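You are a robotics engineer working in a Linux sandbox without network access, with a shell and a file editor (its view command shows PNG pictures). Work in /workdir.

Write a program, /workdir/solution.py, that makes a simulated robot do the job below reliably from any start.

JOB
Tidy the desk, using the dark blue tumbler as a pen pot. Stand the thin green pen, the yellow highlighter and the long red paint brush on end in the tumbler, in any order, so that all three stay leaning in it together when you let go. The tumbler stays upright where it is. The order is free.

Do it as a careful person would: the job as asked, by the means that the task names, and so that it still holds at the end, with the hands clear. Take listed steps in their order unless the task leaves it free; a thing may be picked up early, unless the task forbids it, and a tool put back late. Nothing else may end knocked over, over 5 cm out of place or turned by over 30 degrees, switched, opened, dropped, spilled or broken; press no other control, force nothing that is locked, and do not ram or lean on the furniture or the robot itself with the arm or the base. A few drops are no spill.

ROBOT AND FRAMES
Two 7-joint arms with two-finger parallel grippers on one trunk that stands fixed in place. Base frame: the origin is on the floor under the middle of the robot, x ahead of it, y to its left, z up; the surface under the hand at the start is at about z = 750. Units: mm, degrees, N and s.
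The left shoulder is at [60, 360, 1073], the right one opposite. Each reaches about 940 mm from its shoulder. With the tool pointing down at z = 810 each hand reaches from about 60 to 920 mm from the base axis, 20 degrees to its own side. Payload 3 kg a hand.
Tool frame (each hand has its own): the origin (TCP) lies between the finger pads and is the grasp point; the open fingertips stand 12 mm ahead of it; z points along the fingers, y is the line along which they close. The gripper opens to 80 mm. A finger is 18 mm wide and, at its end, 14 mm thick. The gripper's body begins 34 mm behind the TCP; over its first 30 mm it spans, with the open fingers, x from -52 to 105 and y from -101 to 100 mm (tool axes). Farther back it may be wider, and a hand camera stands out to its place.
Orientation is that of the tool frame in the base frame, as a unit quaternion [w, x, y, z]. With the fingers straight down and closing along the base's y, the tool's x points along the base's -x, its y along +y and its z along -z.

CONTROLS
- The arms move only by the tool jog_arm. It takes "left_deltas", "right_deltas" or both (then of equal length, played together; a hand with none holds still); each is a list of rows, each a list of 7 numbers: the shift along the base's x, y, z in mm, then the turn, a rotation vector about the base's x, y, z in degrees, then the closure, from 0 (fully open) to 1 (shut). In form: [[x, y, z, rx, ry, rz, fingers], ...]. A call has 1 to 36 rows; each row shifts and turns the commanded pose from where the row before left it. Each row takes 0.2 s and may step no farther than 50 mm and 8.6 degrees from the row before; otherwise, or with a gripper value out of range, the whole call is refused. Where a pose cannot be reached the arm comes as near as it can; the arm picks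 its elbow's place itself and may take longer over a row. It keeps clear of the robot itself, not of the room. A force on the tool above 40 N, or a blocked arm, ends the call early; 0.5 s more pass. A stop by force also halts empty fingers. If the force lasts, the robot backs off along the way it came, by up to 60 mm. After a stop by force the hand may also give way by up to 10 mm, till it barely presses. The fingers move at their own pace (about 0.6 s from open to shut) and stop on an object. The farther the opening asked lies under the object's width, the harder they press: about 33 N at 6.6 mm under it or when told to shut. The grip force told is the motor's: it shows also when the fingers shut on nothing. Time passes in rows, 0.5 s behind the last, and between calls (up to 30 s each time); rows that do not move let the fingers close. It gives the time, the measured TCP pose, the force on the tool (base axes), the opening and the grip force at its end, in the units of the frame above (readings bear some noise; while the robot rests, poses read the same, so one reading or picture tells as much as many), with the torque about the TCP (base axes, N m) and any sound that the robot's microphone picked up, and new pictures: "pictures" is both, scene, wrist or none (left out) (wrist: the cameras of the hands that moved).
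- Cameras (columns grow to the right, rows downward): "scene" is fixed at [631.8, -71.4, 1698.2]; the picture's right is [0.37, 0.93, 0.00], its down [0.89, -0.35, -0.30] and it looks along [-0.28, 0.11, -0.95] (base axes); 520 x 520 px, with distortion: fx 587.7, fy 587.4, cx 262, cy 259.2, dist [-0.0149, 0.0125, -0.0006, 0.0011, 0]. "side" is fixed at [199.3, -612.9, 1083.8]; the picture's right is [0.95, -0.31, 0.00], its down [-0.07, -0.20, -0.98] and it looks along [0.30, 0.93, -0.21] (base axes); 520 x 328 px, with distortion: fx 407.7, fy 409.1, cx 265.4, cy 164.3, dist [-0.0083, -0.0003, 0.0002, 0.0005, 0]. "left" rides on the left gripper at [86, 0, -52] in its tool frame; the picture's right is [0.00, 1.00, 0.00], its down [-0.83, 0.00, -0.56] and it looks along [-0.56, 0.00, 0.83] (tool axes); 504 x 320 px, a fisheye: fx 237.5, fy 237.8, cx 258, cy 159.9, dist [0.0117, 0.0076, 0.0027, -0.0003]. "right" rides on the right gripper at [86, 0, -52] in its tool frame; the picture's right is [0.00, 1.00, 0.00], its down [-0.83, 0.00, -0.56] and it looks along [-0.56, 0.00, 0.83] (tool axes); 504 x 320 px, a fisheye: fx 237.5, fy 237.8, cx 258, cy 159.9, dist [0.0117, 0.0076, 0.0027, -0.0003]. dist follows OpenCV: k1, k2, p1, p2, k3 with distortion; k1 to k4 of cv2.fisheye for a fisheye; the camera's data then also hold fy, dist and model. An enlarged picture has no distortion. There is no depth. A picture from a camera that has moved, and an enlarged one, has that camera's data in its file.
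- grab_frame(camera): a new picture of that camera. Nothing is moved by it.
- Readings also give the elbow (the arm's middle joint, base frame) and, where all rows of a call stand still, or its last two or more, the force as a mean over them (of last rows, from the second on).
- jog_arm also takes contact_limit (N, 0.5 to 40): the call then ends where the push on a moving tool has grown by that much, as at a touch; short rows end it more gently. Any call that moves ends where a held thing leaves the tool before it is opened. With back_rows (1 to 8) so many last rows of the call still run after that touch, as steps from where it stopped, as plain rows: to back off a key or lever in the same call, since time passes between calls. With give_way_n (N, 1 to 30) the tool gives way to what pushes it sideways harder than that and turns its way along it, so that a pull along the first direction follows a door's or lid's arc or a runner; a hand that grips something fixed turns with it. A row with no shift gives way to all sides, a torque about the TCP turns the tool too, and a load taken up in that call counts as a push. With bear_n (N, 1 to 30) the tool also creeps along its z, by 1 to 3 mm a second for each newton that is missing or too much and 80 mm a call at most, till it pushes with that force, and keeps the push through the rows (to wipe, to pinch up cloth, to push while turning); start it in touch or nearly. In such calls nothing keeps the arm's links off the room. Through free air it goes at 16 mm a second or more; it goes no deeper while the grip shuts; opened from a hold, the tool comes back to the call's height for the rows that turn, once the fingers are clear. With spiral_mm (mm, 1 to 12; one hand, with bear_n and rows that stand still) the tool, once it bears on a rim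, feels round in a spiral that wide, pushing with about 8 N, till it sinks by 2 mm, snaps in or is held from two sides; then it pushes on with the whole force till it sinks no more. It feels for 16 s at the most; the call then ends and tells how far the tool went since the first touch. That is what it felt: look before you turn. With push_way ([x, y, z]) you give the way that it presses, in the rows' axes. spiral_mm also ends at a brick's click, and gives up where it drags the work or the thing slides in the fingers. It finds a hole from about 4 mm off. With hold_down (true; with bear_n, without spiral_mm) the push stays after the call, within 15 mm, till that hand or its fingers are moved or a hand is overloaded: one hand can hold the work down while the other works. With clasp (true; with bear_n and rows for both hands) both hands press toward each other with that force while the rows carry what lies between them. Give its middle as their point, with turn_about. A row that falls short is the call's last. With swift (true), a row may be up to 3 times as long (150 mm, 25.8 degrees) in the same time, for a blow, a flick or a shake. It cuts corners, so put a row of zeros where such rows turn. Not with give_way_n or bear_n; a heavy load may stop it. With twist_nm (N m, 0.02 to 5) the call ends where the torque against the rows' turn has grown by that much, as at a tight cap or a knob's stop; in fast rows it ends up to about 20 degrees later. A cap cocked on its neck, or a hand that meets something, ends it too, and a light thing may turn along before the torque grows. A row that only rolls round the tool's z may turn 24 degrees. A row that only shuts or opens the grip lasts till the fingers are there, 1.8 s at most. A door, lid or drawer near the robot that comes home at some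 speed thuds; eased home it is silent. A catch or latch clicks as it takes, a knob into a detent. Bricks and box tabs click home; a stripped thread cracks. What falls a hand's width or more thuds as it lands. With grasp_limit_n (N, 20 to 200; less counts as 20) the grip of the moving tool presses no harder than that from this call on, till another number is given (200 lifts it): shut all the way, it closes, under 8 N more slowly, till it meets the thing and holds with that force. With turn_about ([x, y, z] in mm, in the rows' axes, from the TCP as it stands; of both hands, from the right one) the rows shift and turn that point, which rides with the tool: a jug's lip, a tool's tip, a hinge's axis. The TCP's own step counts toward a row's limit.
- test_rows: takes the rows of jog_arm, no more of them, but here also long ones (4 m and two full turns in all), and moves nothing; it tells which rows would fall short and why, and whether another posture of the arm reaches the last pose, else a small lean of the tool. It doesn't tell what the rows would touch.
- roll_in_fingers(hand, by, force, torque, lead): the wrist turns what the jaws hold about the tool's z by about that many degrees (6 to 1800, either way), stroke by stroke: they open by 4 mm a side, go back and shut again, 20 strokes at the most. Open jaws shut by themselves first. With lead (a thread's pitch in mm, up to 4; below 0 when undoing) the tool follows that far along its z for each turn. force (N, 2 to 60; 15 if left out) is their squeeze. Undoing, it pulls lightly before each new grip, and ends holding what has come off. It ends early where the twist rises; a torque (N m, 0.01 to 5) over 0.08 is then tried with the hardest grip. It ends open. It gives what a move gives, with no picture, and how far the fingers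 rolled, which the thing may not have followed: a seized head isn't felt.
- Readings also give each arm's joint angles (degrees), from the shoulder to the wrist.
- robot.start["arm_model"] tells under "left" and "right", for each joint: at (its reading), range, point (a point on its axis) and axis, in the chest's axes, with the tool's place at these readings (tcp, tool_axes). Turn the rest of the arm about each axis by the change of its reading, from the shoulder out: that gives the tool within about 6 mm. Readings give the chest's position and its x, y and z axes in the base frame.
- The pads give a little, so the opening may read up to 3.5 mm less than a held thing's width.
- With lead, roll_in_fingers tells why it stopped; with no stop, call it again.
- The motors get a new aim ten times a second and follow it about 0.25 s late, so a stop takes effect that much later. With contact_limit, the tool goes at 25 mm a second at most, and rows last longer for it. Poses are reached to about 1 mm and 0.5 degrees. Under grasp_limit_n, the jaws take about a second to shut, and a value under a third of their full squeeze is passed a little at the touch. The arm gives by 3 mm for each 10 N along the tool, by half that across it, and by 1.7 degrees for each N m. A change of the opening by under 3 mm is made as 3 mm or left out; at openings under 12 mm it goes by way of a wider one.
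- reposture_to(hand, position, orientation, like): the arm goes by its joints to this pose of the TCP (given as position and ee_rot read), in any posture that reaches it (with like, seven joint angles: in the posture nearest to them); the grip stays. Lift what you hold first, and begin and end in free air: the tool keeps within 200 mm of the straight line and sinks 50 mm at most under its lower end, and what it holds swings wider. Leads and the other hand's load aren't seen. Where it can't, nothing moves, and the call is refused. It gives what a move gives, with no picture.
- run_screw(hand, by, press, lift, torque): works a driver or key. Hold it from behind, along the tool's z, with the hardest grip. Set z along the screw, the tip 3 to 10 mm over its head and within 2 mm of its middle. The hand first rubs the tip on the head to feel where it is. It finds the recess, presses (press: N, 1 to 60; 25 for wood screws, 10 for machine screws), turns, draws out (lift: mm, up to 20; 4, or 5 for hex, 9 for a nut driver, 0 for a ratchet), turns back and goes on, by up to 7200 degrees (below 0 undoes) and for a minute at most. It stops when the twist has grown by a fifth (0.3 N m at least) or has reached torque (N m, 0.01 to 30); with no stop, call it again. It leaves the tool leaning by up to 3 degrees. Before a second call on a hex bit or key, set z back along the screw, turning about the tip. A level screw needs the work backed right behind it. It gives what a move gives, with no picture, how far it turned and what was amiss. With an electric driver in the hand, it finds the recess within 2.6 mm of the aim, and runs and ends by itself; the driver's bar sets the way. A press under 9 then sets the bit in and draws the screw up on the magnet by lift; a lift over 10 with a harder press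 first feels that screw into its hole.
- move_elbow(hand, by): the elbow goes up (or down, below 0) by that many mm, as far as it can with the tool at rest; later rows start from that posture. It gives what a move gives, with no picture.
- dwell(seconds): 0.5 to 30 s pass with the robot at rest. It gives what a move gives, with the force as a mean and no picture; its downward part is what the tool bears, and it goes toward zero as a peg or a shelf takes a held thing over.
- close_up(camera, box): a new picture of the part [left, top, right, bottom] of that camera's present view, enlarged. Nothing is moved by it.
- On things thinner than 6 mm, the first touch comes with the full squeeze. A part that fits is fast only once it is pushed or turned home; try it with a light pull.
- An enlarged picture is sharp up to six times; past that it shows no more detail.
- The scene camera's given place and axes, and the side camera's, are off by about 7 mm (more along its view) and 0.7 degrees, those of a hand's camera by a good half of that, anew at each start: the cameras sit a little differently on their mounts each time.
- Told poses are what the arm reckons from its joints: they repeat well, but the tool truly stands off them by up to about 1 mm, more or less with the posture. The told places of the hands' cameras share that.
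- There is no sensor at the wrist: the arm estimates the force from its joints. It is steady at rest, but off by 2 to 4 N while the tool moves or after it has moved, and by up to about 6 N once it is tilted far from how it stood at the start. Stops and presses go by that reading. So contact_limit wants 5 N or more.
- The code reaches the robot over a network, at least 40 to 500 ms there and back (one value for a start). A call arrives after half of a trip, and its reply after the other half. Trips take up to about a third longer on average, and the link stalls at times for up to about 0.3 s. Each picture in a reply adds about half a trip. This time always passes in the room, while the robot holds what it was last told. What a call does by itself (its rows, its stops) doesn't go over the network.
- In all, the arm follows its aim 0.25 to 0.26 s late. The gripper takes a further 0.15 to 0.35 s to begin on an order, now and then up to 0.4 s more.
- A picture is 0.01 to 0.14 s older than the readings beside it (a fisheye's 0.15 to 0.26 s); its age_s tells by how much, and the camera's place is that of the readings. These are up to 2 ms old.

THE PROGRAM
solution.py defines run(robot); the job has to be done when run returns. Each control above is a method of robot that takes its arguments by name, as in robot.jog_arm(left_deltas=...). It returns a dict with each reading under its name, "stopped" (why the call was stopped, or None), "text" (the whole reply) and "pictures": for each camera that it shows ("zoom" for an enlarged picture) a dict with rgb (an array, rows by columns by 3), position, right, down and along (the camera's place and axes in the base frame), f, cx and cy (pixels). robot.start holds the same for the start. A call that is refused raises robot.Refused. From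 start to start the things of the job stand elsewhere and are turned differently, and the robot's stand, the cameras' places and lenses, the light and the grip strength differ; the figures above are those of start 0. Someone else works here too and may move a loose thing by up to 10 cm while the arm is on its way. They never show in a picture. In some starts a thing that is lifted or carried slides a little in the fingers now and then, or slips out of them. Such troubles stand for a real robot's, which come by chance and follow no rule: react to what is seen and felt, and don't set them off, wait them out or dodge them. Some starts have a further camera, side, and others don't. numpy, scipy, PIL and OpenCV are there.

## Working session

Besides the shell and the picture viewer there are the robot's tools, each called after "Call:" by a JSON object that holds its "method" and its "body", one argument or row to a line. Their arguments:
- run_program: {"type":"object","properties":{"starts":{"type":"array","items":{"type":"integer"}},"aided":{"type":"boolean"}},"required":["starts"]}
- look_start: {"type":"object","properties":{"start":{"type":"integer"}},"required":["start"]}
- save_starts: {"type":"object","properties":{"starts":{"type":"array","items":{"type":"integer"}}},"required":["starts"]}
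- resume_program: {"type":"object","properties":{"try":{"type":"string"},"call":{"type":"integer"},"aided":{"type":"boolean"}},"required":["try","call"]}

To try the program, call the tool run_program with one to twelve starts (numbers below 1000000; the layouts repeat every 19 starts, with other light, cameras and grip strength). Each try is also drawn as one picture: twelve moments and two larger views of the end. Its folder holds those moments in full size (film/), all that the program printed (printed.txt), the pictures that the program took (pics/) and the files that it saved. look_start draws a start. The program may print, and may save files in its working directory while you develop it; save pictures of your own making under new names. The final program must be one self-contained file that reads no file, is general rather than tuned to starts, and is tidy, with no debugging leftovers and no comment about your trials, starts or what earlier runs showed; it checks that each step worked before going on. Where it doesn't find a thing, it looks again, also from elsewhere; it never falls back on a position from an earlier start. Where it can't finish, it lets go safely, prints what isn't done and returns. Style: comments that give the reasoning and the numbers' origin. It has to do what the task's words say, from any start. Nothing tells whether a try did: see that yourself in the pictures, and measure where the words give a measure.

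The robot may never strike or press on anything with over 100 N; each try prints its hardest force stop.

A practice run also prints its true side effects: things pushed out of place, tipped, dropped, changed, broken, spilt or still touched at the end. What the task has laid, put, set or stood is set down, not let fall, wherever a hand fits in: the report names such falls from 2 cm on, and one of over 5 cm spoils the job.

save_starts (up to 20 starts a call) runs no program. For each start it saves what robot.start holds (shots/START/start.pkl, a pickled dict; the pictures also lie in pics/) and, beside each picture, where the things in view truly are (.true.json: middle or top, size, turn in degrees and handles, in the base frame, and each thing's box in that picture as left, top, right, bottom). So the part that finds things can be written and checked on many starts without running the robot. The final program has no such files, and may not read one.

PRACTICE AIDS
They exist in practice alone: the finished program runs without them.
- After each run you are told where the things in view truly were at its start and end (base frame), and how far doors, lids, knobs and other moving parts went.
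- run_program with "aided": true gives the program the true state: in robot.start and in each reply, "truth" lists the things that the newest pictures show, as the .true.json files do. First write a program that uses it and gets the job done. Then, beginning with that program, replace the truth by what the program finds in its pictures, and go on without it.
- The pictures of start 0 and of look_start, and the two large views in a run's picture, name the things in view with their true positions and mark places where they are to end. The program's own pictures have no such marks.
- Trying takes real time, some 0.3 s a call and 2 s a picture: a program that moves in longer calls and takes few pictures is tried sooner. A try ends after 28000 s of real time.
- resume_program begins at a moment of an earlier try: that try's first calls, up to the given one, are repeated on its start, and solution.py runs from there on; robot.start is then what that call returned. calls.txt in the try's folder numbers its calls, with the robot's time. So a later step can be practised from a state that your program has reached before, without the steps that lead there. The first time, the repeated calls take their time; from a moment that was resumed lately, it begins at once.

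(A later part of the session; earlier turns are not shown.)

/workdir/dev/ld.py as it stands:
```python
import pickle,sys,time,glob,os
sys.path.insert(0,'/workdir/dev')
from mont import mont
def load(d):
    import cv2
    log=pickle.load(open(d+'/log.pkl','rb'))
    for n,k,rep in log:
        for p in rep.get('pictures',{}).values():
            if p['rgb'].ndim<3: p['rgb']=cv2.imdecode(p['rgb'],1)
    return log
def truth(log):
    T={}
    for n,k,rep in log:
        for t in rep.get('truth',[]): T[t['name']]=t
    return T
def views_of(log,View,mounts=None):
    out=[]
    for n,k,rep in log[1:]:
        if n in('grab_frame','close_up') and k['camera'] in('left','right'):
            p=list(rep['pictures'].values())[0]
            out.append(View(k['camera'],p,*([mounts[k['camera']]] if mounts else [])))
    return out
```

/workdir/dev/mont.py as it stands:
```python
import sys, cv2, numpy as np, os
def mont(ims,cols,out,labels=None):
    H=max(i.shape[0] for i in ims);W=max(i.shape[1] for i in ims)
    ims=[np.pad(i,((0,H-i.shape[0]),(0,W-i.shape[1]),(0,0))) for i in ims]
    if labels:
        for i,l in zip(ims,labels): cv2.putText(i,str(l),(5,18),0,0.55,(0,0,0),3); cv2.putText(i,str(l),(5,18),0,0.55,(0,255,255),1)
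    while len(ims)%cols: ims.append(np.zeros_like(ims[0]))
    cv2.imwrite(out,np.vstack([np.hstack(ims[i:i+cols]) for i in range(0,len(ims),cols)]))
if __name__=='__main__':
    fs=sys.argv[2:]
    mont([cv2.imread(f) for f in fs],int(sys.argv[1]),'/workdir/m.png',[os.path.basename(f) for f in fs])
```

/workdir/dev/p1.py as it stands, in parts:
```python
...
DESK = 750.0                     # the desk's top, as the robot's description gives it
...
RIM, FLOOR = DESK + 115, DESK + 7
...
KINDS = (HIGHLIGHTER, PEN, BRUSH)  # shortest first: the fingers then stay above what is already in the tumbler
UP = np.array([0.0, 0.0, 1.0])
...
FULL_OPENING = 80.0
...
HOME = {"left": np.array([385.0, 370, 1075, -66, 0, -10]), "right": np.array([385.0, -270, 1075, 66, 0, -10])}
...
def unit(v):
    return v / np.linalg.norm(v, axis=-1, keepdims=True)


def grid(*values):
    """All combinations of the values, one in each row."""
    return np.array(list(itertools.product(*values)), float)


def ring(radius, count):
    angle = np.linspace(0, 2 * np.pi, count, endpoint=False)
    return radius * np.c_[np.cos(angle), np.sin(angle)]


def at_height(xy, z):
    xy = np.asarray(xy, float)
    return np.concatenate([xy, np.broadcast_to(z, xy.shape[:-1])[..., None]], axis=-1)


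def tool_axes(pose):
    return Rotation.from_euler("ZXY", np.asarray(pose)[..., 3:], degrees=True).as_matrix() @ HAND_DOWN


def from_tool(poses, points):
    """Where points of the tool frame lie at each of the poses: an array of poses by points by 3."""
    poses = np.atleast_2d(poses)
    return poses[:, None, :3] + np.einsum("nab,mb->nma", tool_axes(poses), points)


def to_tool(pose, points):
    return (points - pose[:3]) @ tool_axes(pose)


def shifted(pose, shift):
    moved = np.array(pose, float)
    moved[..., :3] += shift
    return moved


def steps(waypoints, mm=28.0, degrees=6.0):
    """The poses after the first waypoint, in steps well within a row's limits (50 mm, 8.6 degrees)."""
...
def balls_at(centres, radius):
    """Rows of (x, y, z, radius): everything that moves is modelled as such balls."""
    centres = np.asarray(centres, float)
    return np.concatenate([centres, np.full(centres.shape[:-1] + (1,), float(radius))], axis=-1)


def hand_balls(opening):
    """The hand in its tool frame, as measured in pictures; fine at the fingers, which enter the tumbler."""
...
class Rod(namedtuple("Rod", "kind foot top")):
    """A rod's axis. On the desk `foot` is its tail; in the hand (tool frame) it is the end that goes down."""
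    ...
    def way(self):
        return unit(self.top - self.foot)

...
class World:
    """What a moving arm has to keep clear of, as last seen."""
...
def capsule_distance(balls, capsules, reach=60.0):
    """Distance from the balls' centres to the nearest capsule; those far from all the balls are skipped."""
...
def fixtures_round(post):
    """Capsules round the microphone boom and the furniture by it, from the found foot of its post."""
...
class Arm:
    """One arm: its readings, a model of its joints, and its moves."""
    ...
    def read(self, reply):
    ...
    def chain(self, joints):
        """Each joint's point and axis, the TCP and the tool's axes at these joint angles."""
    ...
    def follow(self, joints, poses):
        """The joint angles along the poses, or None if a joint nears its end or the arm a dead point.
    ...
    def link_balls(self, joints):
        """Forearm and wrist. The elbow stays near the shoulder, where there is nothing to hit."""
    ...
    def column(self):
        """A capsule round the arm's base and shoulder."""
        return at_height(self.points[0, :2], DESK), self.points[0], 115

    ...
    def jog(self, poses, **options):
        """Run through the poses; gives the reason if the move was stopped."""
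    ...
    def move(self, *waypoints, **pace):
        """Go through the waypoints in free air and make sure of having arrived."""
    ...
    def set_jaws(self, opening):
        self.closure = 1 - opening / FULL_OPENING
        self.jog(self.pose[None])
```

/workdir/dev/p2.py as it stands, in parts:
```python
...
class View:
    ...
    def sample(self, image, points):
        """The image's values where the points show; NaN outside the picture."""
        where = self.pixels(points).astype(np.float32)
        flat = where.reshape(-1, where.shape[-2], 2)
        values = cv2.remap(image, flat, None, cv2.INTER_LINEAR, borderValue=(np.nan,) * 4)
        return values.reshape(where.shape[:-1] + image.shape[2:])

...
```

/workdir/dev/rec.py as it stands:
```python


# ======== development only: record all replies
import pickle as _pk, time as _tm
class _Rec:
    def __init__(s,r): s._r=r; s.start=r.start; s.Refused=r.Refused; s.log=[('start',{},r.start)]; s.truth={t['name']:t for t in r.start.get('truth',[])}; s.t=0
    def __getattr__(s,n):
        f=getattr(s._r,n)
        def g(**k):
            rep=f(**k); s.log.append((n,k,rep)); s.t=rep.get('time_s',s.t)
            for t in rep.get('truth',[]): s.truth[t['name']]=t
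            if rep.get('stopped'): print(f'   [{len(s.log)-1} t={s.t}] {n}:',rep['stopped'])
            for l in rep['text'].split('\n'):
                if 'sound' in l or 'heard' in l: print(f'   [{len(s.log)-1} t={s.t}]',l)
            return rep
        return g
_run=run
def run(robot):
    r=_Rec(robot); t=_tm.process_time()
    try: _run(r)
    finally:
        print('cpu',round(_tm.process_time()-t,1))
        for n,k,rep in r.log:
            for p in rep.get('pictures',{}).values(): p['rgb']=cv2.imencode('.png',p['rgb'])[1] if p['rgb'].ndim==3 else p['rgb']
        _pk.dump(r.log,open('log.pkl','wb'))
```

```bash
cd /workdir && cat > dev/a7.py <<'EOF'
exec(open('/workdir/dev/ld.py').read())
exec(open('/workdir/dev/p1.py').read()+open('/workdir/dev/p2.py').read())
s=int(sys.argv[1])
log=load(f'/workdir/runs/004_start{s}'); V=views_of(log,View)
for n,t in truth(log).items(): print(t)
mont([V[i].rgb[...,::-1].copy() for i in(0,2,4,5,6,8,9,10,7)],3,'/workdir/m.png',[0,2,4,5,6,8,9,10,7])
EOF
python3 dev/a7.py 0
```

```text
{'name': 'pen', 'centre': [409.0, -28.0, 755.0], 'size': [142.0, 12.0, 10.0], 'yaw': -72.0, 'tilt': 0, 'foot_top_z': [750.0, 760.0]}
{'name': 'travel tumbler', 'centre': [638.0, 39.0, 808.0], 'size': [80.0, 78.0, 115.0], 'yaw': -101.0, 'tilt': 0, 'foot_top_z': [750.0, 865.0]}
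{'name': 'highlighter', 'centre': [455.0, 135.0, 758.0], 'size': [122.0, 17.0, 17.0], 'yaw': -7.0, 'tilt': 0, 'foot_top_z': [750.0, 767.0]}
{'name': 'paint brush', 'centre': [422.0, 180.0, 756.0], 'size': [183.0, 16.0, 12.0], 'yaw': 0.0, 'tilt': 0, 'foot_top_z': [750.0, 762.0], 'handles': [[400.0, 180.0, 756.0]]}
{'name': 'lower boom arm', 'centre': [700.0, -156.0, 1029.0], 'moves': 'turns', 'axis': [1.0, 0.0, 0.0], 'pivot': [700.0, -166.0, 810.0], 'now': -0.0, 'shut_open': [-25.0, 20.0]}
{'name': 'microphone', 'centre': [700.0, 547.0, 1174.0], 'moves': 'turns', 'axis': [1.0, 0.0, 0.0], 'pivot': [700.0, 390.0, 1230.0], 'now': -0.0, 'shut_open': [-35.0, 35.0]}
{'name': 'boom swivel', 'centre': [700.0, -165.0, 806.0], 'moves': 'turns', 'axis': [0.0, 0.0, 1.0], 'pivot': [700.0, -166.0, 750.0], 'now': -0.0, 'shut_open': [-20.0, 75.0]}
{'name': 'upper boom arm', 'centre': [698.0, 132.0, 1251.0], 'handles': [[700.0, 234.0, 1270.0]], 'moves': 'turns', 'axis': [1.0, 0.0, 0.0], 'pivot': [700.0, -141.0, 1255.0], 'now': -0.0, 'shut_open': [-20.0, 45.0]}
{'name': 'knotted sock', 'centre': [613.0, -177.0, 696.0], 'corners': [[625.0, -131.0, 795.0], [625.0, -131.0, 795.0], [609.0, -195.0, 580.0], [609.0, -195.0, 580.0]], 'top_z': 795.0}
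{'name': 'mouse wheel', 'centre': [545.0, 466.0, 784.0], 'moves': 'turns', 'axis': [0.14, -0.99, 0.0], 'pivot': [545.0, 466.0, 784.0], 'now': 0.0, 'shut_open': [0.0, 360.0]}
{'name': 'computer mouse', 'centre': [515.0, 462.0, 773.0], 'size': [72.0, 115.0, 41.0], 'yaw': -82.0, 'tilt': 0, 'foot_top_z': [753.0, 794.0]}
{'name': 'studio speaker', 'centre': [938.0, 95.0, 930.0], 'size': [187.0, 225.0, 297.0], 'yaw': -115.0, 'tilt': 0, 'foot_top_z': [781.0, 1079.0]}
{'name': 'black keyboard mute key', 'centre': [500.0, 622.0, 774.0], 'moves': 'slides', 'axis': [0.0, 0.0, -1.0], 'now': -0.0, 'shut_open': [0.0, 4.0]}
{'name': 'black keyboard number pad enter key', 'centre': [519.0, 622.0, 774.0], 'moves': 'slides', 'axis': [0.0, 0.0, -1.0], 'now': -0.0, 'shut_open': [0.0, 4.0]}
{'name': 'black keyboard number pad dot key', 'centre': [500.0, 641.0, 774.0], 'moves': 'slides', 'axis': [0.0, 0.0, -1.0], 'now': -0.0, 'shut_open': [0.0, 4.0]}
{'name': 'black keyboard calc key', 'centre': [538.0, 623.0, 774.0], 'moves': 'slides', 'axis': [0.0, 0.0, -1.0], 'now': -0.0, 'shut_open': [0.0, 4.0]}
{'name': 'black keyboard number pad three key', 'centre': [519.0, 641.0, 774.0], 'moves': 'slides', 'axis': [0.0, 0.0, -1.0], 'now': -0.0, 'shut_open': [0.0, 4.0]}
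{'name': 'black keyboard plus key', 'centre': [557.0, 623.0, 774.0], 'moves': 'slides', 'axis': [0.0, 0.0, -1.0], 'now': -0.0, 'shut_open': [0.0, 4.0]}
{'name': 'black keyboard number pad zero key', 'centre': [499.0, 660.0, 774.0], 'moves': 'slides', 'axis': [0.0, 0.0, -1.0], 'now': -0.0, 'shut_open': [0.0, 4.0]}
{'name': 'leather wallet', 'centre': [713.0, 163.0, 757.0], 'corners': [[771.0, 183.0, 756.0], [715.0, 224.0, 758.0], [655.0, 143.0, 756.0], [712.0, 102.0, 756.0]], 'top_z': 763.0}
```

View /workdir/m.png

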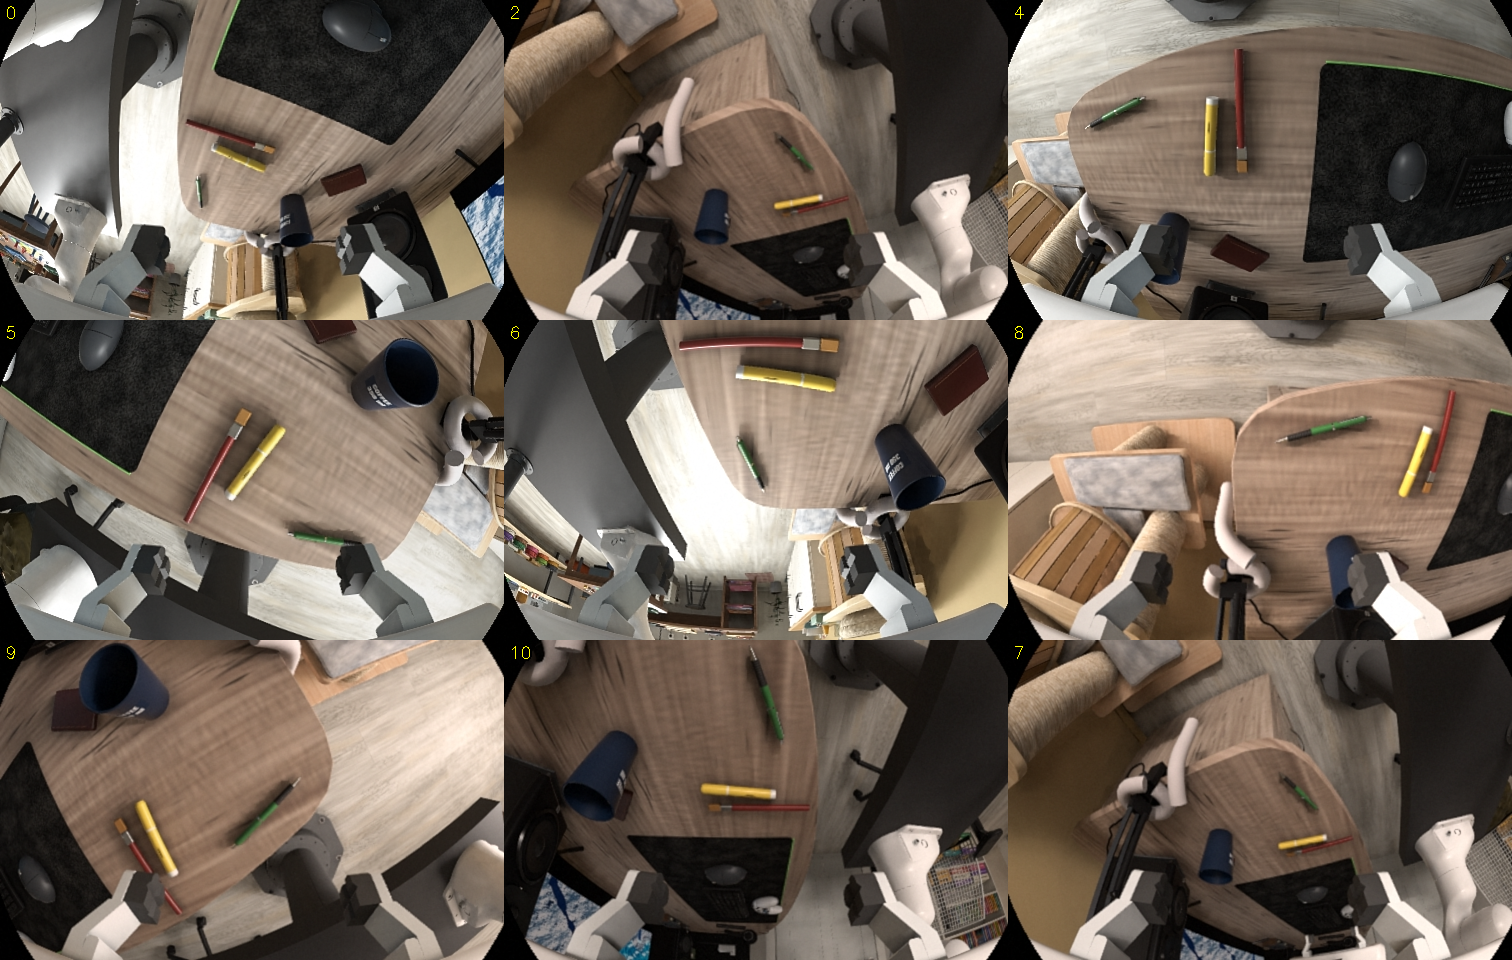

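```bash
cd /workdir && cat > dev/a8.py <<'EOF'
exec(open('/workdir/dev/ld.py').read())
exec(open('/workdir/dev/p1.py').read()+open('/workdir/dev/p2.py').read())
M=pickle.load(open('/workdir/dev/mounts.pkl','rb'))
s=int(sys.argv[1])
log=load(f'/workdir/runs/004_start{s}'); V=views_of(log,View,M[s]); T=truth(log)
ims=[]
for name,r in(('pen',5),('highlighter',8.5),('paint brush',6)):
    t=T[name]; c=np.array(t['centre']); c[2]=750+r; a=np.radians(t['yaw']); d=np.array([np.cos(a),np.sin(a),0]); n=np.cross(UP,d)
    u=np.arange(-110,110,0.5); w=np.arange(-20,20,0.5)
    P=c+u[None,:,None]*d+w[:,None,None]*n
    for i in (0,1,2,3,4,5,6,8,9,10):
        im=np.nan_to_num(V[i].sample(V[i].rgb.astype(np.float32),P)).astype(np.uint8)[...,::-1].copy()
        L=t['size'][0]
        for x in(220-L,220+L): cv2.line(im,(int(x),0),(int(x),20),(255,0,0),1)
        cv2.line(im,(0,40),(25,40),(255,0,0),1); cv2.line(im,(415,40),(440,40),(255,0,0),1)
        for y in (40-2*r,40+2*r):
            for x in range(60,400,40): cv2.circle(im,(x,int(y)),1,(255,255,0),-1)
        ims.append(im)
ims=[ims[j*10+i] for i in range(10) for j in range(3)]
mont(ims,3,'/workdir/m.png',[i for i in (0,1,2,3,4,5,6,8,9,10) for j in range(3)])
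EOF
python3 dev/a8.py 0
```

```text
(no output)
```

View /workdir/m.png

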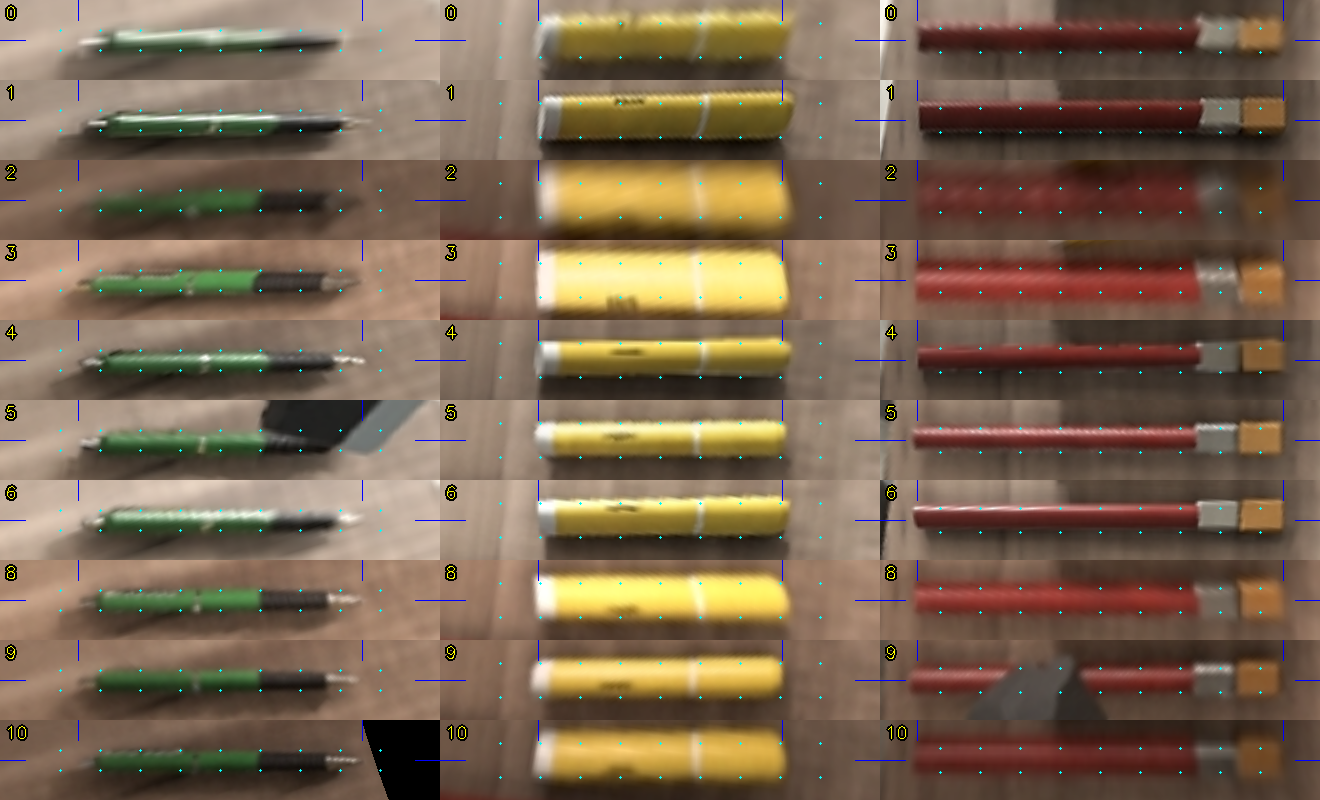

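```bash
cd /workdir && cat > dev/p3.py <<'EOF'


# ---------------------------------------------------------------- planning

YAW_RANGE = {"left": (-205, 120), "right": (-90, 235)}  # what the last joint's range allows over the desk
TILTS = (40, 30, 20, 10)   # of the hand at the pinch; past 40 its body would brush things on the desk
HOVER = 110.0              # over the pinch: the hand's camera has the whole rod in view from there
PICK_PLAY, RELEASE_PLAY = 16.0, 7.0  # how much wider than the rod the jaws stand

Grasp = namedtuple("Grasp", "pose held cost")
Insertion = namedtuple("Insertion", "pose way cost")  # the pose with the foot on the floor; the way up the rod


def placed(poses, balls):
    """Balls of the tool frame at each of the poses."""
    centres = from_tool(poses, balls[:, :3])
    return np.concatenate([centres, np.broadcast_to(balls[:, 3:], centres.shape[:2] + (1,))], axis=-1)


def shortfall(value, enough):
    return np.maximum(enough - value, 0)


def grasp_at(rod, head_down, reach, tilt, near_yaw):
    """The pose that pinches the rod `reach` from its foot with the fingertips on the desk, and the rod in the hand."""
    foot, top = (rod.top, rod.foot) if head_down else (rod.foot, rod.top)
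    up = unit(top - foot)
    yaw = np.degrees(np.arctan2(up[1], up[0]))
    yaw += 360 * round((near_yaw - yaw) / 360)
    corner = 12 * np.cos(np.radians(tilt)) + 9 * np.sin(np.radians(tilt))  # the pad's lowest corner under the TCP
    pose = np.array([*(foot + reach * up)[:2], DESK + corner, yaw, 0, tilt])
    return pose, Rod(rod.kind, to_tool(pose, foot), to_tool(pose, top))


def above(insertion, foot_height):
    """The pose on an insertion's line at which the rod's foot is at this height."""
    return shifted(insertion.pose, insertion.way * (foot_height - FLOOR) / insertion.way[2])


class Planner:
    """Finds grasps, insertions and routes for one arm while the other stands still."""

    def __init__(self, arm, other, world):
        self.arm, self.other, self.world = arm, other, world

    def reaches(self, joints, waypoints):
        """The joint angles at the end, if the arm can follow the waypoints with its links clear of everything."""
        poses = steps(waypoints)
        track = self.arm.follow(joints, poses)
        if track is None:
            return None
        links = np.array([self.arm.link_balls(q) for q in track])
        if self.world.gap(links).min() < 10 or (links[..., 2] - links[..., 3]).min() < DESK + 25:
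            return None
        hand = placed(poses, hand_balls(FULL_OPENING)[-25:])
        for balls, capsules in ((links, self.other.capsules()), (hand, self.other.capsules() + [self.arm.column()])):
            if (capsule_distance(balls, capsules) - balls[..., 3]).min() < 0:
                return None
        return track[-1]

    def route(self, joints, start, goal, held=None):
        """Waypoints after `start` through free air to `goal`, and the joint angles there; None if there is no way."""
        balls = hand_balls(PICK_PLAY + 17) if held is None else np.vstack([hand_balls(2 * held.kind.radius), held.balls()])
        without = held and held.kind
        margin = min(20, self.world.gap(placed([start, goal], balls), without).min() - 3)
        for vias in self.detours(start, goal):
            waypoints = [start, *vias, goal]
            swept = placed(steps(waypoints, mm=10, degrees=3), balls)
            if self.world.gap(swept, without).min() >= margin and (swept[..., 2] - swept[..., 3]).min() > DESK + 30:
                end = self.reaches(joints, waypoints)
                if end is not None:
                    return waypoints[1:], end
        return None

    @staticmethod
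    def detours(start, goal):
        """Via poses to try, the plainest first. With the hand upright a change of yaw takes only the last joint."""
        top = max(start[2], goal[2])
        yield []
        for rise in (0, 50, 110):
            first, last = (np.r_[pose[:2], top + rise, pose[3:]] for pose in (start, goal))
            middle = np.r_[(first[:3] + last[:3]) / 2, 0, 0, 0]
            yield [first, last]
            yield [np.r_[first[:3], goal[3], 0, 0], last]
            yield [first, np.r_[last[:3], start[3], 0, 0]]
            yield [np.r_[first[:4], 0, 0], np.r_[middle[:3], goal[3], 0, 0], last]
            for y in (-60, 60, 180):
                yield [first, np.r_[430, y, top + rise, (start[3] + goal[3]) / 2, 0, 0], last]

    def grasps(self, rod):
        """The ways to pinch a lying rod that leave the hand clear on its way down, the best first."""
        found = []
        low, high = YAW_RANGE[self.arm.side]
        hand = hand_balls(2 * rod.kind.radius + PICK_PLAY)
        for (head_down, reach, cost), tilt in itertools.product(rod.kind.holds, TILTS):
            pose, held = grasp_at(rod, head_down, reach, tilt, (low + high) / 2)
            descent = steps([shifted(pose, HOVER * UP), pose], mm=10)
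            gap = self.world.gap(placed(descent, hand), rod.kind).min()
            if gap > 3 and low < pose[3] < high:
                found.append(Grasp(pose, held, cost + 0.5 * (TILTS[0] - tilt) + 2 * shortfall(gap, 12)))
        return sorted(found, key=lambda grasp: grasp.cost)

    def insertions(self, held, yaws):
        """The best line into the tumbler for each yaw of the hand, the best first."""
        kind, world = held.kind, self.world
        spots = np.vstack([ring(0, 1), ring(7, 6), ring(13, 12), ring(19, 12), ring(24, 12)])
        pairs = grid(range(len(spots)), range(len(spots))).astype(int)
        feet, crossings = at_height(world.tumbler + spots[pairs[:, 0]], FLOOR), at_height(world.tumbler + spots[pairs[:, 1]], RIM)
        ways = unit(crossings - feet)
        lean = np.degrees(np.arccos(ways[:, 2]))
        line = balls_at(feet[:, None] + np.arange(kind.radius, 190, 8)[:, None] * ways[:, None], kind.radius)
        room = world.gap(line, kind, hollow=True)
        # A lean of 10 degrees is past what any of the three can balance at, so it comes to rest on the rim.
        line_cost = 3 * shortfall(room, 9) + 2 * shortfall(lean, 10) + 2 * shortfall(16, lean)
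        best = np.argsort(line_cost)[:120]
        feet, ways, line_cost = feet[best], ways[best], line_cost[best]
        hand = hand_balls(2 * kind.radius + RELEASE_PLAY)
        tilt = np.degrees(np.arctan2(-held.way[2], -held.way[0]))
        found = []
        for yaw in yaws:
            local = Rotation.from_euler("z", -yaw, degrees=True).apply(ways)
            poses = np.c_[feet, np.full(len(feet), yaw), np.degrees(np.arctan2(-local[:, 1], local[:, 2])),
                          tilt - 90 + np.degrees(np.arcsin(local[:, 0]))]
            poses[:, :3] -= tool_axes(poses) @ held.foot
            lowest = placed(poses, hand)
            gap = (lowest[..., 2] - lowest[..., 3]).min(axis=-1) - DESK - 8
            for rise in (0, 10, 22, 45, 80, 130):
                gap = np.minimum(gap, world.gap(placed(shifted(poses, rise * ways), hand), kind, hollow=True))
            cost = line_cost + 4 * shortfall(gap, 8) + 0.3 * np.abs(poses[:, 4]) + np.where(gap < 1.5, np.inf, 0)
            i = cost.argmin()
            if np.isfinite(cost[i]):
                found.append(Insertion(poses[i], ways[i], cost[i]))
        return sorted(found, key=lambda insertion: insertion.cost)

    def delivery(self, joints, start, held):
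        """A route from `start` to a line into the tumbler that the arm can follow down: (waypoints, insertion)."""
        yaws = np.arange(-60, 121, 20) * (1 if self.arm.side == "right" else -1)
        options = self.insertions(held, yaws)
        for insertion in sorted(options, key=lambda i: i.cost + 0.05 * abs(i.pose[3] - start[3])):
            entry = above(insertion, RIM + ENTRY)
            way_there = self.route(joints, start, entry, held)
            if way_there and self.reaches(way_there[1], [entry, insertion.pose]) is not None:
                return way_there[0], insertion
        return None

    def pick_plan(self, grasp):
        """The route to a grasp's hover pose and the cost of the whole errand; None unless all of it can be done."""
        hover = shifted(grasp.pose, HOVER * UP)
        way_there = self.route(self.arm.joints, self.arm.pose, hover)
        if not way_there or self.reaches(way_there[1], [hover, grasp.pose]) is None:
            return None
        delivery = self.delivery(way_there[1], hover, grasp.held)
        if not delivery:
            return None
        carry = np.abs(np.diff([hover, *delivery[0]], axis=0)).sum(axis=0)
        return way_there[0], grasp.cost + delivery[1].cost + 0.02 * carry[:3].sum() + 0.05 * carry[3], delivery


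ENTRY = 25.0


def best_pick(planners, rod):
    """The cheapest errand for a rod over both arms: (planner, grasp, route to the hover pose), or None."""
    options = sorted(((grasp, planner) for planner in planners for grasp in planner.grasps(rod)), key=lambda o: o[0].cost)
    best, least = None, np.inf
    for grasp, planner in options:
        if best and grasp.cost > best[1].cost + 12:
            break
        plan = planner.pick_plan(grasp)
        if plan and plan[1] < least:
            best, least = (planner, grasp, plan[0], plan[2]), plan[1]
    return best
EOF
cat > dev/sim.py <<'EOF'
# kinematic dry run of the planner on the saved layouts
import json
exec(open('/workdir/dev/ld.py').read())
exec(open('/workdir/dev/p1.py').read()+open('/workdir/dev/p3.py').read())
exec(open('/workdir/dev/tw.py').read())
np.set_printoptions(precision=0,suppress=True,linewidth=170)
class R: pass
def go(a,wps):
    tr=a.follow(a.joints,steps([a.pose,*wps])); assert tr is not None
    a.joints=tr[-1]; a.pose=np.array(wps[-1])
for s in map(int,sys.argv[1:]):
    r=R(); r.start=pickle.load(open(f'/workdir/shots/{s}/start.pkl','rb'))
    T={}
    for f in glob.glob(f'/workdir/shots/{s}/pics/*.true.json'):
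        j=json.load(open(f)); j=j if isinstance(j,list) else j['things']
        for t in j: T[t['name']]=t
    A={h:Arm(r,h) for h in('left','right')}
    for h,a in A.items():
        p=a.pose.copy(); p[0]=min(p[0],HOME[h][0]); go(a,[p,HOME[h]])
    w=World(); truth_world(w,T)
    P=[Planner(A['left'],A['right'],w),Planner(A['right'],A['left'],w)]
    for kind in KINDS:
        t=time.time(); b=best_pick(P,w.lying[kind]); dt=time.time()-t
        if not b: print(s,kind.name,'NO PLAN',round(dt,1)); continue
        pl,g,rt,(carry,ins)=b; a=pl.arm
        go(a,rt); go(a,carry); qe=np.degrees(a.joints)
        f,tp=from_tool(ins.pose,np.array([g.held.foot,g.held.top]))[0]
        hg=w.gap(placed(ins.pose,hand_balls(2*kind.radius+RELEASE_PLAY)),kind,True)[0]
        del w.lying[kind]
        c=f+ins.way*108/ins.way[2]; lean=unit((c-f)[:2]); 
        k=np.linspace(0,60,121); xy=c[:2]+k[:,None]*lean; c2=xy[np.linalg.norm(xy-w.tumbler,axis=1)<37-kind.radius][-1]
        w.standing[kind]=Rod(kind,f,f+kind.length*unit(at_height(c2,RIM)-f))
        h=pl.route(a.joints,a.pose,HOME[a.side])
        if h: go(a,h[0])
        print(s,kind.name[:5],a.side[0],'g',g.pose,round(g.cost),len(rt),'ins',ins.pose[3:],'f',f[:2]-w.tumbler,'c',c[:2]-w.tumbler,'gap',round(hg,1),round(ins.cost),len(carry),'home',h and len(h[0]),np.degrees(a.joints)[[0,2,4]],round(dt,1))
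EOF
cat > dev/tw.py <<'EOF'
def truth_rod(kind,t):
    a=np.radians(t['yaw']); d=np.array([np.cos(a),np.sin(a),0]); c=np.array(t['centre'],float); c[2]=DESK+kind.radius
    return Rod(kind,c-d*kind.length/2,c+d*kind.length/2)
def truth_world(w,T):
    w.tumbler=np.array(T['travel tumbler']['centre'][:2],float)
    post=np.array(T['boom swivel']['pivot'][:2] if 'boom swivel' in T else T['lower boom arm']['pivot'][:2],float)
    w.fixtures=fixtures_round(post); o=at_height(post,DESK)
    w.clutter=[(o+(13,329,-100),o+(13,329,-100),128),(o+(-210,628,5),o+(-160,628,5),42)]
    for k in KINDS:
        if k not in w.standing and k.name in T: w.lying[k]=truth_rod(k,T[k.name])
EOF
python3 - <<'EOF'
import json,glob
f=sorted(glob.glob('/workdir/shots/0/pics/*.true.json'))[0]; j=json.load(open(f)); print(f,type(j), list(j)[:3] if isinstance(j,dict) else j[:1])
EOF
timeout 550 python3 dev/sim.py 0 1 2
```

```text
/workdir/shots/0/pics/000_left.true.json <class 'dict'> ['time_s', 'things']
0 highl r g [505. 129. 765.  -7.   0.  30.] 9 1 ins [ 60.  -0. -50.] f [ -6. -11.] c [4. 6.] gap 6.9 4 3 home 1 [-20.  28.  32.] 4.5
0 pen r g [394.  19. 765. 108.   0.  40.] 0 1 ins [ 60.   3. -37.] f [-21. -12.] c [-4.  6.] gap 7.9 25 3 home None [-106.  134.   72.] 4.9
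0 paint r g [462. 180. 765.   0.   0.  40.] 0 1 ins [-60.   9. -42.] f [19.  0.] c [ 12. -21.] gap 8.8 19 3 home 1 [-6. 16. 22.] 3.6
1 highl r g [332.  71. 765. 111.   0.  40.] 4 1 ins [ 60.  -0. -40.] f [ -6. -11.] c [4. 6.] gap 7.8 1 3 home 1 [16. -3.  7.] 8.6
1 pen r g [434. -31. 765. 121.   0.  40.] 0 1 ins [100.  -4. -38.] f [ 12. -21.] c [0. 0.] gap 9.2 25 3 home 1 [-12.  22.  27.] 2.7
1 paint r g [327. 206. 763. 172.   0.  10.] 15 1 ins [120.  -8. -89.] f [-16.  10.] c [-21. -12.] gap 8.9 20 3 home None [-30.  82.  12.] 10.3
2 highl r g [491. 172. 764. 124.   0.  20.] 14 1 ins [ 80.   0. -60.] f [-4. -6.] c [ 0. 13.] gap 3.7 17 3 home 1 [ 4.  7. 15.] 2.4
2 pen l g [327. 112. 765. 106.   0.  40.] 0 1 ins [-100.    8.  -44.] f [ 16. -10.] c [  0. -19.] gap 8.4 13 3 home 1 [ 1. -7.  5.] 1.8
2 paint l g [485. 259. 765.   9.   0.  30.] 5 1 ins [-80.  -0. -49.] f [16.  9.] c [ 21. -12.] gap 9.6 14 3 home 1 [-12.   5.  15.] 7.4
```

```bash
cd /workdir && python3 - <<'EOF'
s=open('dev/p3.py').read()
old=s[s.index("    def route(self"):s.index("    @staticmethod\n    def detours")]
new='''    def routes(self, joints, start, goal, held=None, first=()):
        """The ways through free air from `start` to `goal`: (waypoints, joint angles at the end). `first` is tried first."""
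        balls = hand_balls(PICK_PLAY + 17) if held is None else np.vstack([hand_balls(2 * held.kind.radius), held.balls()])
        without = held and held.kind
        margin = min(20, self.world.gap(placed([start, goal], balls), without).min() - 3)
        for vias in itertools.chain(first, self.detours(start, goal)):
            waypoints = [start, *vias, goal]
            swept = placed(steps(waypoints, mm=10, degrees=3), balls)
            if self.world.gap(swept, without).min() >= margin and (swept[..., 2] - swept[..., 3]).min() > DESK + 30:
                end = self.reaches(joints, waypoints)
                if end is not None:
                    yield waypoints[1:], end

    def route(self, joints, start, goal, held=None):
        return next(self.routes(joints, start, goal, held), None)

    def route_home(self, trail):
        """A loop leaves the elbow wound up; going back along the `trail` of waypoints undoes that."""
        arm, best, least = self.arm, None, np.inf
        for waypoints, end in self.routes(arm.joints, arm.pose, HOME[arm.side], first=([], trail[::-1])):
            wound = np.degrees(np.abs(end - arm.home_joints).max())
            if wound < least:
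                best, least = waypoints, wound
            if least < 20:
                break
        return best

'''
s=s.replace(old,new); open('dev/p3.py','w').write(s)
s=open('dev/sim.py').read()
s=s.replace("go(a,[p,HOME[h]])","go(a,[p,HOME[h]]); a.home_joints=a.joints").replace("h=pl.route(a.joints,a.pose,HOME[a.side])\n        if h: go(a,h[0])","h=pl.route_home(rt+carry[:-1])\n        if h: go(a,h)").replace("h and len(h[0])","h and len(h)")
open('dev/sim.py','w').write(s)
EOF
cat > dev/e4.py <<'EOF'
np.set_printoptions(precision=1,suppress=True,linewidth=170)
def truth3(robot,kind,like):
    t=robot.truth[kind.name]; return t
def run(robot):
    A={h:Arm(robot,h) for h in('left','right')}
    for h,a in A.items():
        p=a.pose.copy(); p[0]=min(p[0],HOME[h][0]); a.move(p,HOME[h]); a.home_joints=a.joints
    w=World(); P=[Planner(A['left'],A['right'],w),Planner(A['right'],A['left'],w)]
    def tr(k):
        t=robot.truth[k.name]; return (t['centre'],t['yaw'],t['tilt'],t['foot_top_z'])
    for kind in KINDS:
        robot.grab_frame(camera='left'); robot.grab_frame(camera='right'); truth_world(w,robot.truth)
        b=best_pick(P,w.lying[kind])
        if not b: print('no plan'); return
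        pl,g,rt,(carry,ins)=b; a=pl.arm; o=pl.other
        a.set_jaws(2*kind.radius+PICK_PLAY); a.move(*rt); robot.grab_frame(camera=a.side)
        r2=truth_rod(kind,robot.truth[kind.name])
        if np.abs(r2.middle-w.lying[kind].middle).max()>2 or np.abs(w.tumbler-robot.truth['travel tumbler']['centre'][:2]).max()>2: print('MOVED',kind.name,w.lying[kind].middle,r2.middle,w.tumbler,robot.truth['travel tumbler']['centre']); return
        a.move(shifted(g.pose,6*UP)); robot.grab_frame(camera=a.side)
        st=a.jog(steps([a.pose,shifted(g.pose,-4*UP)],mm=0.8),contact_limit=7); z0=a.pose[2]; f0=a.force
        a.move(np.r_[g.pose[:2],a.pose[2]+0.8,g.pose[3:]]); f1=a.force
        a.set_jaws(0); op=a.opening; robot.grab_frame(camera=a.side)
        held=Rod(kind,*to_tool(a.pose,from_tool(g.pose,np.array([g.held.foot,g.held.top]))[0]))
        print(kind.name[:5],a.side,g.pose[3:],'touch',round(z0-g.pose[2],1),f0[2],f1[2],'open',op)
        a.move(shifted(g.pose,HOVER*UP)); robot.grab_frame(camera=a.side)
        def dev(tag):
            t=robot.truth[kind.name]; c=from_tool(a.pose,held.middle[None])[0,0]; u=tool_axes(a.pose)@held.way
            print('  ',tag,'dc',(t['centre']-c)@tool_axes(a.pose),'tilt',t['tilt'],'exp',round(np.degrees(np.arcsin(abs(u[2])))),'op',a.opening)
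        dev('lift')
        a.move(*carry); robot.grab_frame(camera=a.side); robot.grab_frame(camera=o.side); dev('entry')
        if np.abs(w.tumbler-robot.truth['travel tumbler']['centre'][:2]).max()>2: print('TUMBLER MOVED',w.tumbler,robot.truth['travel tumbler']['centre']); return
        a.move(above(ins,RIM-20)); robot.grab_frame(camera=a.side)
        st=a.jog(steps([a.pose,above(ins,FLOOR+8)],mm=5),contact_limit=7)
        if not st: st=a.jog(steps([a.pose,above(ins,FLOOR-6)],mm=0.8),contact_limit=6)
        robot.grab_frame(camera=a.side); dev('down')
        f=from_tool(a.pose,held.foot[None])[0,0]; print('   foot',f-at_height(w.tumbler,0),a.force,ins.pose[3:],'way',ins.way*108/ins.way[2])
        a.move(shifted(a.pose,1.5*ins.way))
        a.set_jaws(2*kind.radius+RELEASE_PLAY); a.move(above(ins,RIM+ENTRY)); robot.grab_frame(camera=a.side)
        t=robot.truth[kind.name]; c=np.array(t['centre']); print('   rest',c-at_height(w.tumbler,0),t['yaw'],t['tilt'],t['foot_top_z'],'T',robot.truth['travel tumbler']['centre'][:2]-w.tumbler)
        el=np.radians(abs(t['tilt'])); u=np.array([np.cos(np.radians(t['yaw'])),np.sin(np.radians(t['yaw'])),0]); u*=np.sign(u@(c-f))
        u=u*np.cos(el)+UP*np.sin(el); del w.lying[kind]; w.standing[kind]=Rod(kind,c-u*kind.length/2,c+u*kind.length/2)
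        a.set_jaws(33); a.move(*pl.route_home(rt+carry[:-1])); a.set_jaws(80)
    robot.grab_frame(camera='left'); robot.grab_frame(camera='right')
EOF
cat dev/p1.py dev/p3.py dev/tw.py dev/e4.py dev/rec.py > solution.py; python3 -c "import ast;ast.parse(open('solution.py').read())"
```

```text
(no output)
```

Call:
{"method": "run_program", "body": {
  "starts": [1],
  "aided": true
}}

```text
start 1: the program ran to its end; ended at 171 s after 90 calls; force stops 0; side effects: none; picture: runs/005_start1/film.png
truly, at the start (base frame, mm): pen middle [459.0, -73.0, 755.0], turned -59.0 degrees; travel tumbler middle [554.0, 163.0, 808.0], turned 71.0 degrees; highlighter middle [350.0, 24.0, 758.0], turned -69.0 degrees; paint brush middle [367.0, 200.0, 756.0], turned 172.0 degrees; microphone middle [650.0, 497.0, 1174.0], turned to -0.0 degrees (shut -35.0, open 35.0); lower boom arm middle [650.0, -206.0, 1029.0], turned to -0.0 degrees (shut -25.0, open 20.0); upper boom arm middle [648.0, 82.0, 1251.0], turned to -0.0 degrees (shut -20.0, open 45.0); computer mouse middle [465.0, 412.0, 773.0], turned -82.0 degrees; black keyboard mute key middle [450.0, 572.0, 774.0], slid to -0.0 (shut 0.0, open 4.0); black keyboard number pad enter key middle [469.0, 572.0, 774.0], slid to -0.0 (shut 0.0, open 4.0); black keyboard calc key middle [488.0, 573.0, 774.0], slid to -0.0 (shut 0.0, open 4.0); black keyboard plus key middle [507.0, 573.0, 774.0], slid to -0.0 (shut 0.0, open 4.0); black keyboard number pad minus key middle [526.0, 574.0, 774.0], slid to -0.0 (shut 0.0, open 4.0); black keyboard rec key middle [545.0, 574.0, 774.0], slid to -0.0 (shut 0.0, open 4.0); black keyboard number pad dot key middle [449.0, 591.0, 774.0], slid to -0.0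 (shut 0.0, open 4.0); black keyboard number pad three key middle [468.0, 591.0, 774.0], slid to -0.0 (shut 0.0, open 4.0)
truly, at the end (base frame, mm): pen middle [545.0, 161.0, 817.0], turned -41.0 degrees; travel tumbler middle [555.0, 164.0, 808.0], turned 72.0 degrees; highlighter middle [554.0, 174.0, 814.0], turned -104.0 degrees; paint brush middle [560.0, 144.0, 840.0], turned -110.0 degrees; lower boom arm middle [650.0, -206.0, 1029.0], turned to -0.0 degrees (shut -25.0, open 20.0); microphone middle [650.0, 497.0, 1174.0], turned to -0.0 degrees (shut -35.0, open 35.0); computer mouse middle [465.0, 412.0, 773.0], turned -82.0 degrees; black keyboard mute key middle [450.0, 572.0, 774.0], slid to -0.0 (shut 0.0, open 4.0); black keyboard number pad enter key middle [469.0, 572.0, 774.0], slid to -0.0 (shut 0.0, open 4.0); black keyboard calc key middle [488.0, 573.0, 774.0], slid to -0.0 (shut 0.0, open 4.0); black keyboard number pad dot key middle [449.0, 591.0, 774.0], slid to -0.0 (shut 0.0, open 4.0); boom swivel middle [650.0, -215.0, 806.0], turned to -0.0 degrees (shut -20.0, open 75.0); black keyboard number pad three key middle [468.0, 591.0, 774.0], slid to -0.0 (shut 0.0, open 4.0); black keyboard plus key middle [507.0, 573.0, 774.0], slid to -0.0 (shut 0.0, open 4.0); black keyboard number pad six key middle [487.0, 592.0, 774.0], slid to -0.0 (shut 0.0, open 4.0); black keyboard number pad minus key middle [526.0, 574.0, 774.0], slid to -0.0 (shut 0.0, open 4.0)
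truly, parts that move: microphone turns from -35 (shut) to 35 (open) degrees: -0 at the start, -0 to -0 on the way, -0 at the end; lower boom arm turns from -25 (shut) to 20 (open) degrees: -0 at the start, -0 to -0 on the way, -0 at the end; upper boom arm turns from -20 (shut) to 45 (open) degrees: -0 at the start, -0 to -0 on the way, -0 at the end; black keyboard mute key slides from 0 (shut) to 4 (open) mm: -0 at the start, -0 to -0 on the way, -0 at the end; black keyboard number pad enter key slides from 0 (shut) to 4 (open) mm: -0 at the start, -0 to -0 on the way, -0 at the end; black keyboard calc key slides from 0 (shut) to 4 (open) mm: -0 at the start, -0 to -0 on the way, -0 at the end; black keyboard plus key slides from 0 (shut) to 4 (open) mm: -0 at the start, -0 to -0 on the way, -0 at the end; black keyboard number pad minus key slides from 0 (shut) to 4 (open) mm: -0 at the start, -0 to -0 on the way, -0 at the end
   [10 t=26.2] jog_arm: stopped in row 12 (right hand): the force on the tool changed by as much as was asked; the commanded pose now lies on the row's line, as far along as the tool got
highl right [111.   0.  40.] touch -0.5 3.9 2.3 open 14.7
   lift dc [ 0.4 -0.2  0.2] tilt 1 exp 1 op 14.7
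   entry dc [-0.1  0.1  0.2] tilt 79 exp 79 op 14.7
   [22 t=44.8] jog_arm: stopped in row 16 (right hand): the force on the tool changed by as much as was asked; the commanded pose now lies on the row's line, as far along as the tool got
   down dc [0.7 0.2 3. ] tilt 80 exp 79 op 14.7
   foot [ -7.7 -12.2 757.9] [ 2.  -1.8 -0.5] [ 60.   -0.  -39.5] way [ 10.   17.3 108. ]
   rest [  5.   8. 814.] -119.0 71 [753.0, 874.0] T [0. 0.]
   [39 t=73.7] jog_arm: stopped in row 13 (right hand): the force on the tool changed by as much as was asked; the commanded pose now lies on the row's line, as far along as the tool got
pen right [121.   0.  40.] touch -0.5 2.6 2.4 open 11.0
   lift dc [ 0.3  0.3 -0.7] tilt 2 exp 0 op 11.0
   entry dc [-0.7  0.5 -0.8] tilt 78 exp 78 op 11.0
   down dc [-0.5 -0.1 -0.1] tilt 78 exp 78 op 11.0
   foot [ 11.1 -20.8 753.3] [-1.2  0.4  2.5] [100.   -4.3 -38.2] way [-12.   20.8 108. ]
   rest [-10.  -3. 817.] -42.0 64 [751.0, 884.0] T [0. 0.]
   [67 t=129.0] jog_arm: stopped in row 12 (right hand): the force on the tool changed by as much as was asked; the commanded pose now lies on the row's line, as far along as the tool got
paint right [172.   0.  30.] touch -0.5 1.9 1.0 open 10.8
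   lift dc [ 0.2 -0.5 -1.2] tilt 2 exp 0 op 10.8
   entry dc [-3.   1.1  2.4] tilt 104 exp 78 op 10.8
   down dc [-3.1  0.8  2.3] tilt 104 exp 78 op 10.8
   foot [ 21.6   2.1 752.2] [ 3.4 -1.3  0.9] [ 80.   -1.7 -71.3] way [ -7.  -20.8 108. ]
   rest [  6. -19. 840.] -110.0 104 [752.0, 928.0] T [1. 1.]
cpu 22.2
```

View /workdir/runs/005_start1/film.png

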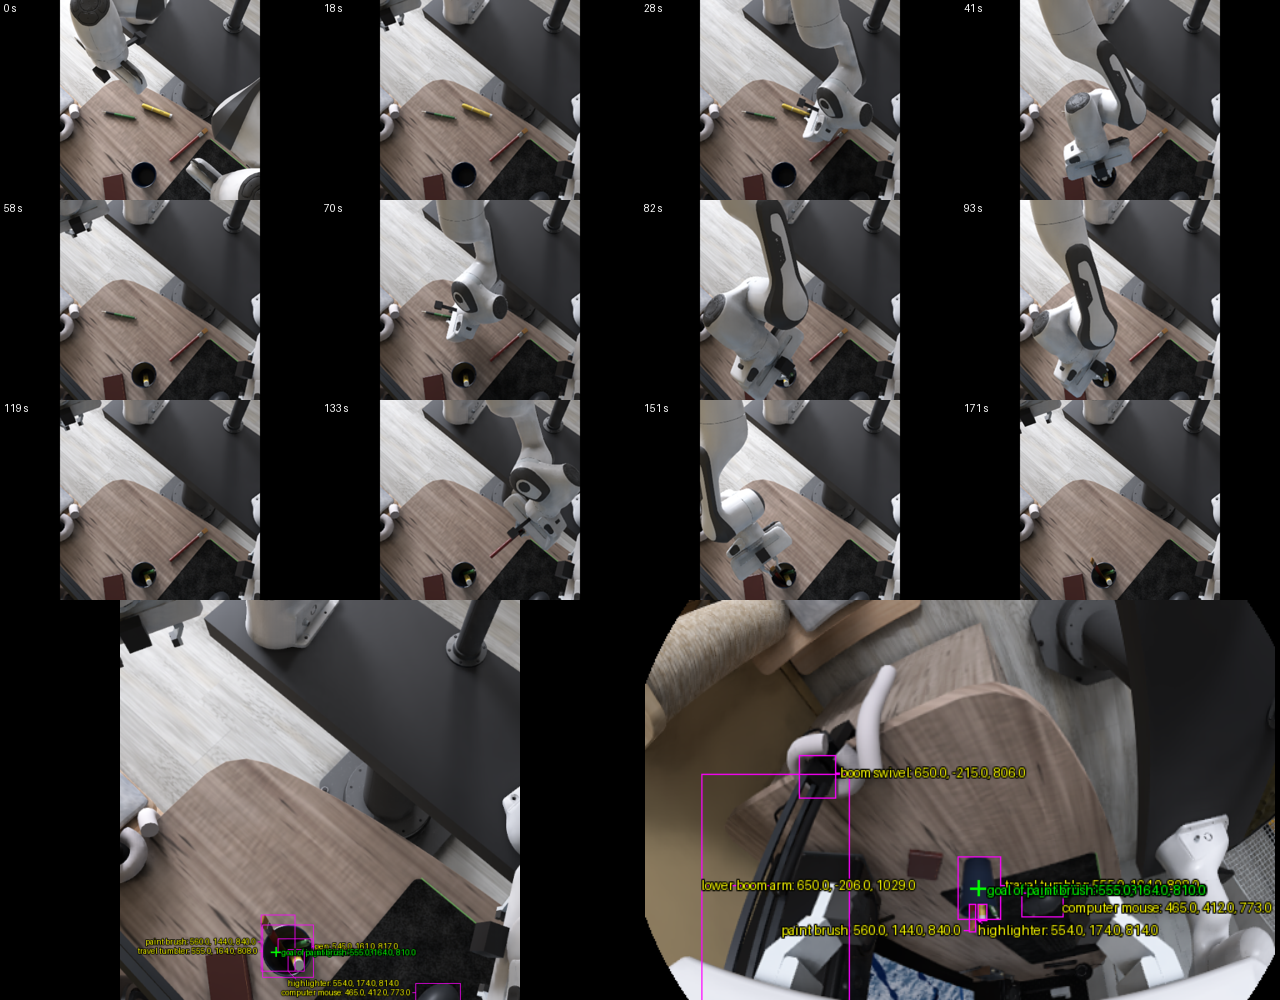

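```bash
cd /workdir && cat > dev/show.py <<'EOF'
# python3 dev/show.py RUNDIR COLS [call indexes | a:b]  -> m.png of the pictures taken in those calls
exec(open('/workdir/dev/ld.py').read())
log=load(sys.argv[1]); cols=int(sys.argv[2]); sel=[]
for a in sys.argv[3:]:
    sel+=list(range(*map(int,a.split(':')))) if ':' in a else [int(a)]
ims=[];lab=[]
for i,(n,k,rep) in enumerate(log):
    if i and (not sel or i in sel):
        for c,p in rep.get('pictures',{}).items(): ims.append(p['rgb'][...,::-1].copy()); lab.append(f"{i} {k.get('camera',c)} t={rep.get('time_s')}")
mont(ims,cols,'/workdir/m.png',lab); print(len(ims))
EOF
python3 dev/show.py runs/005_start1 4 0:62
```

```text
24
```

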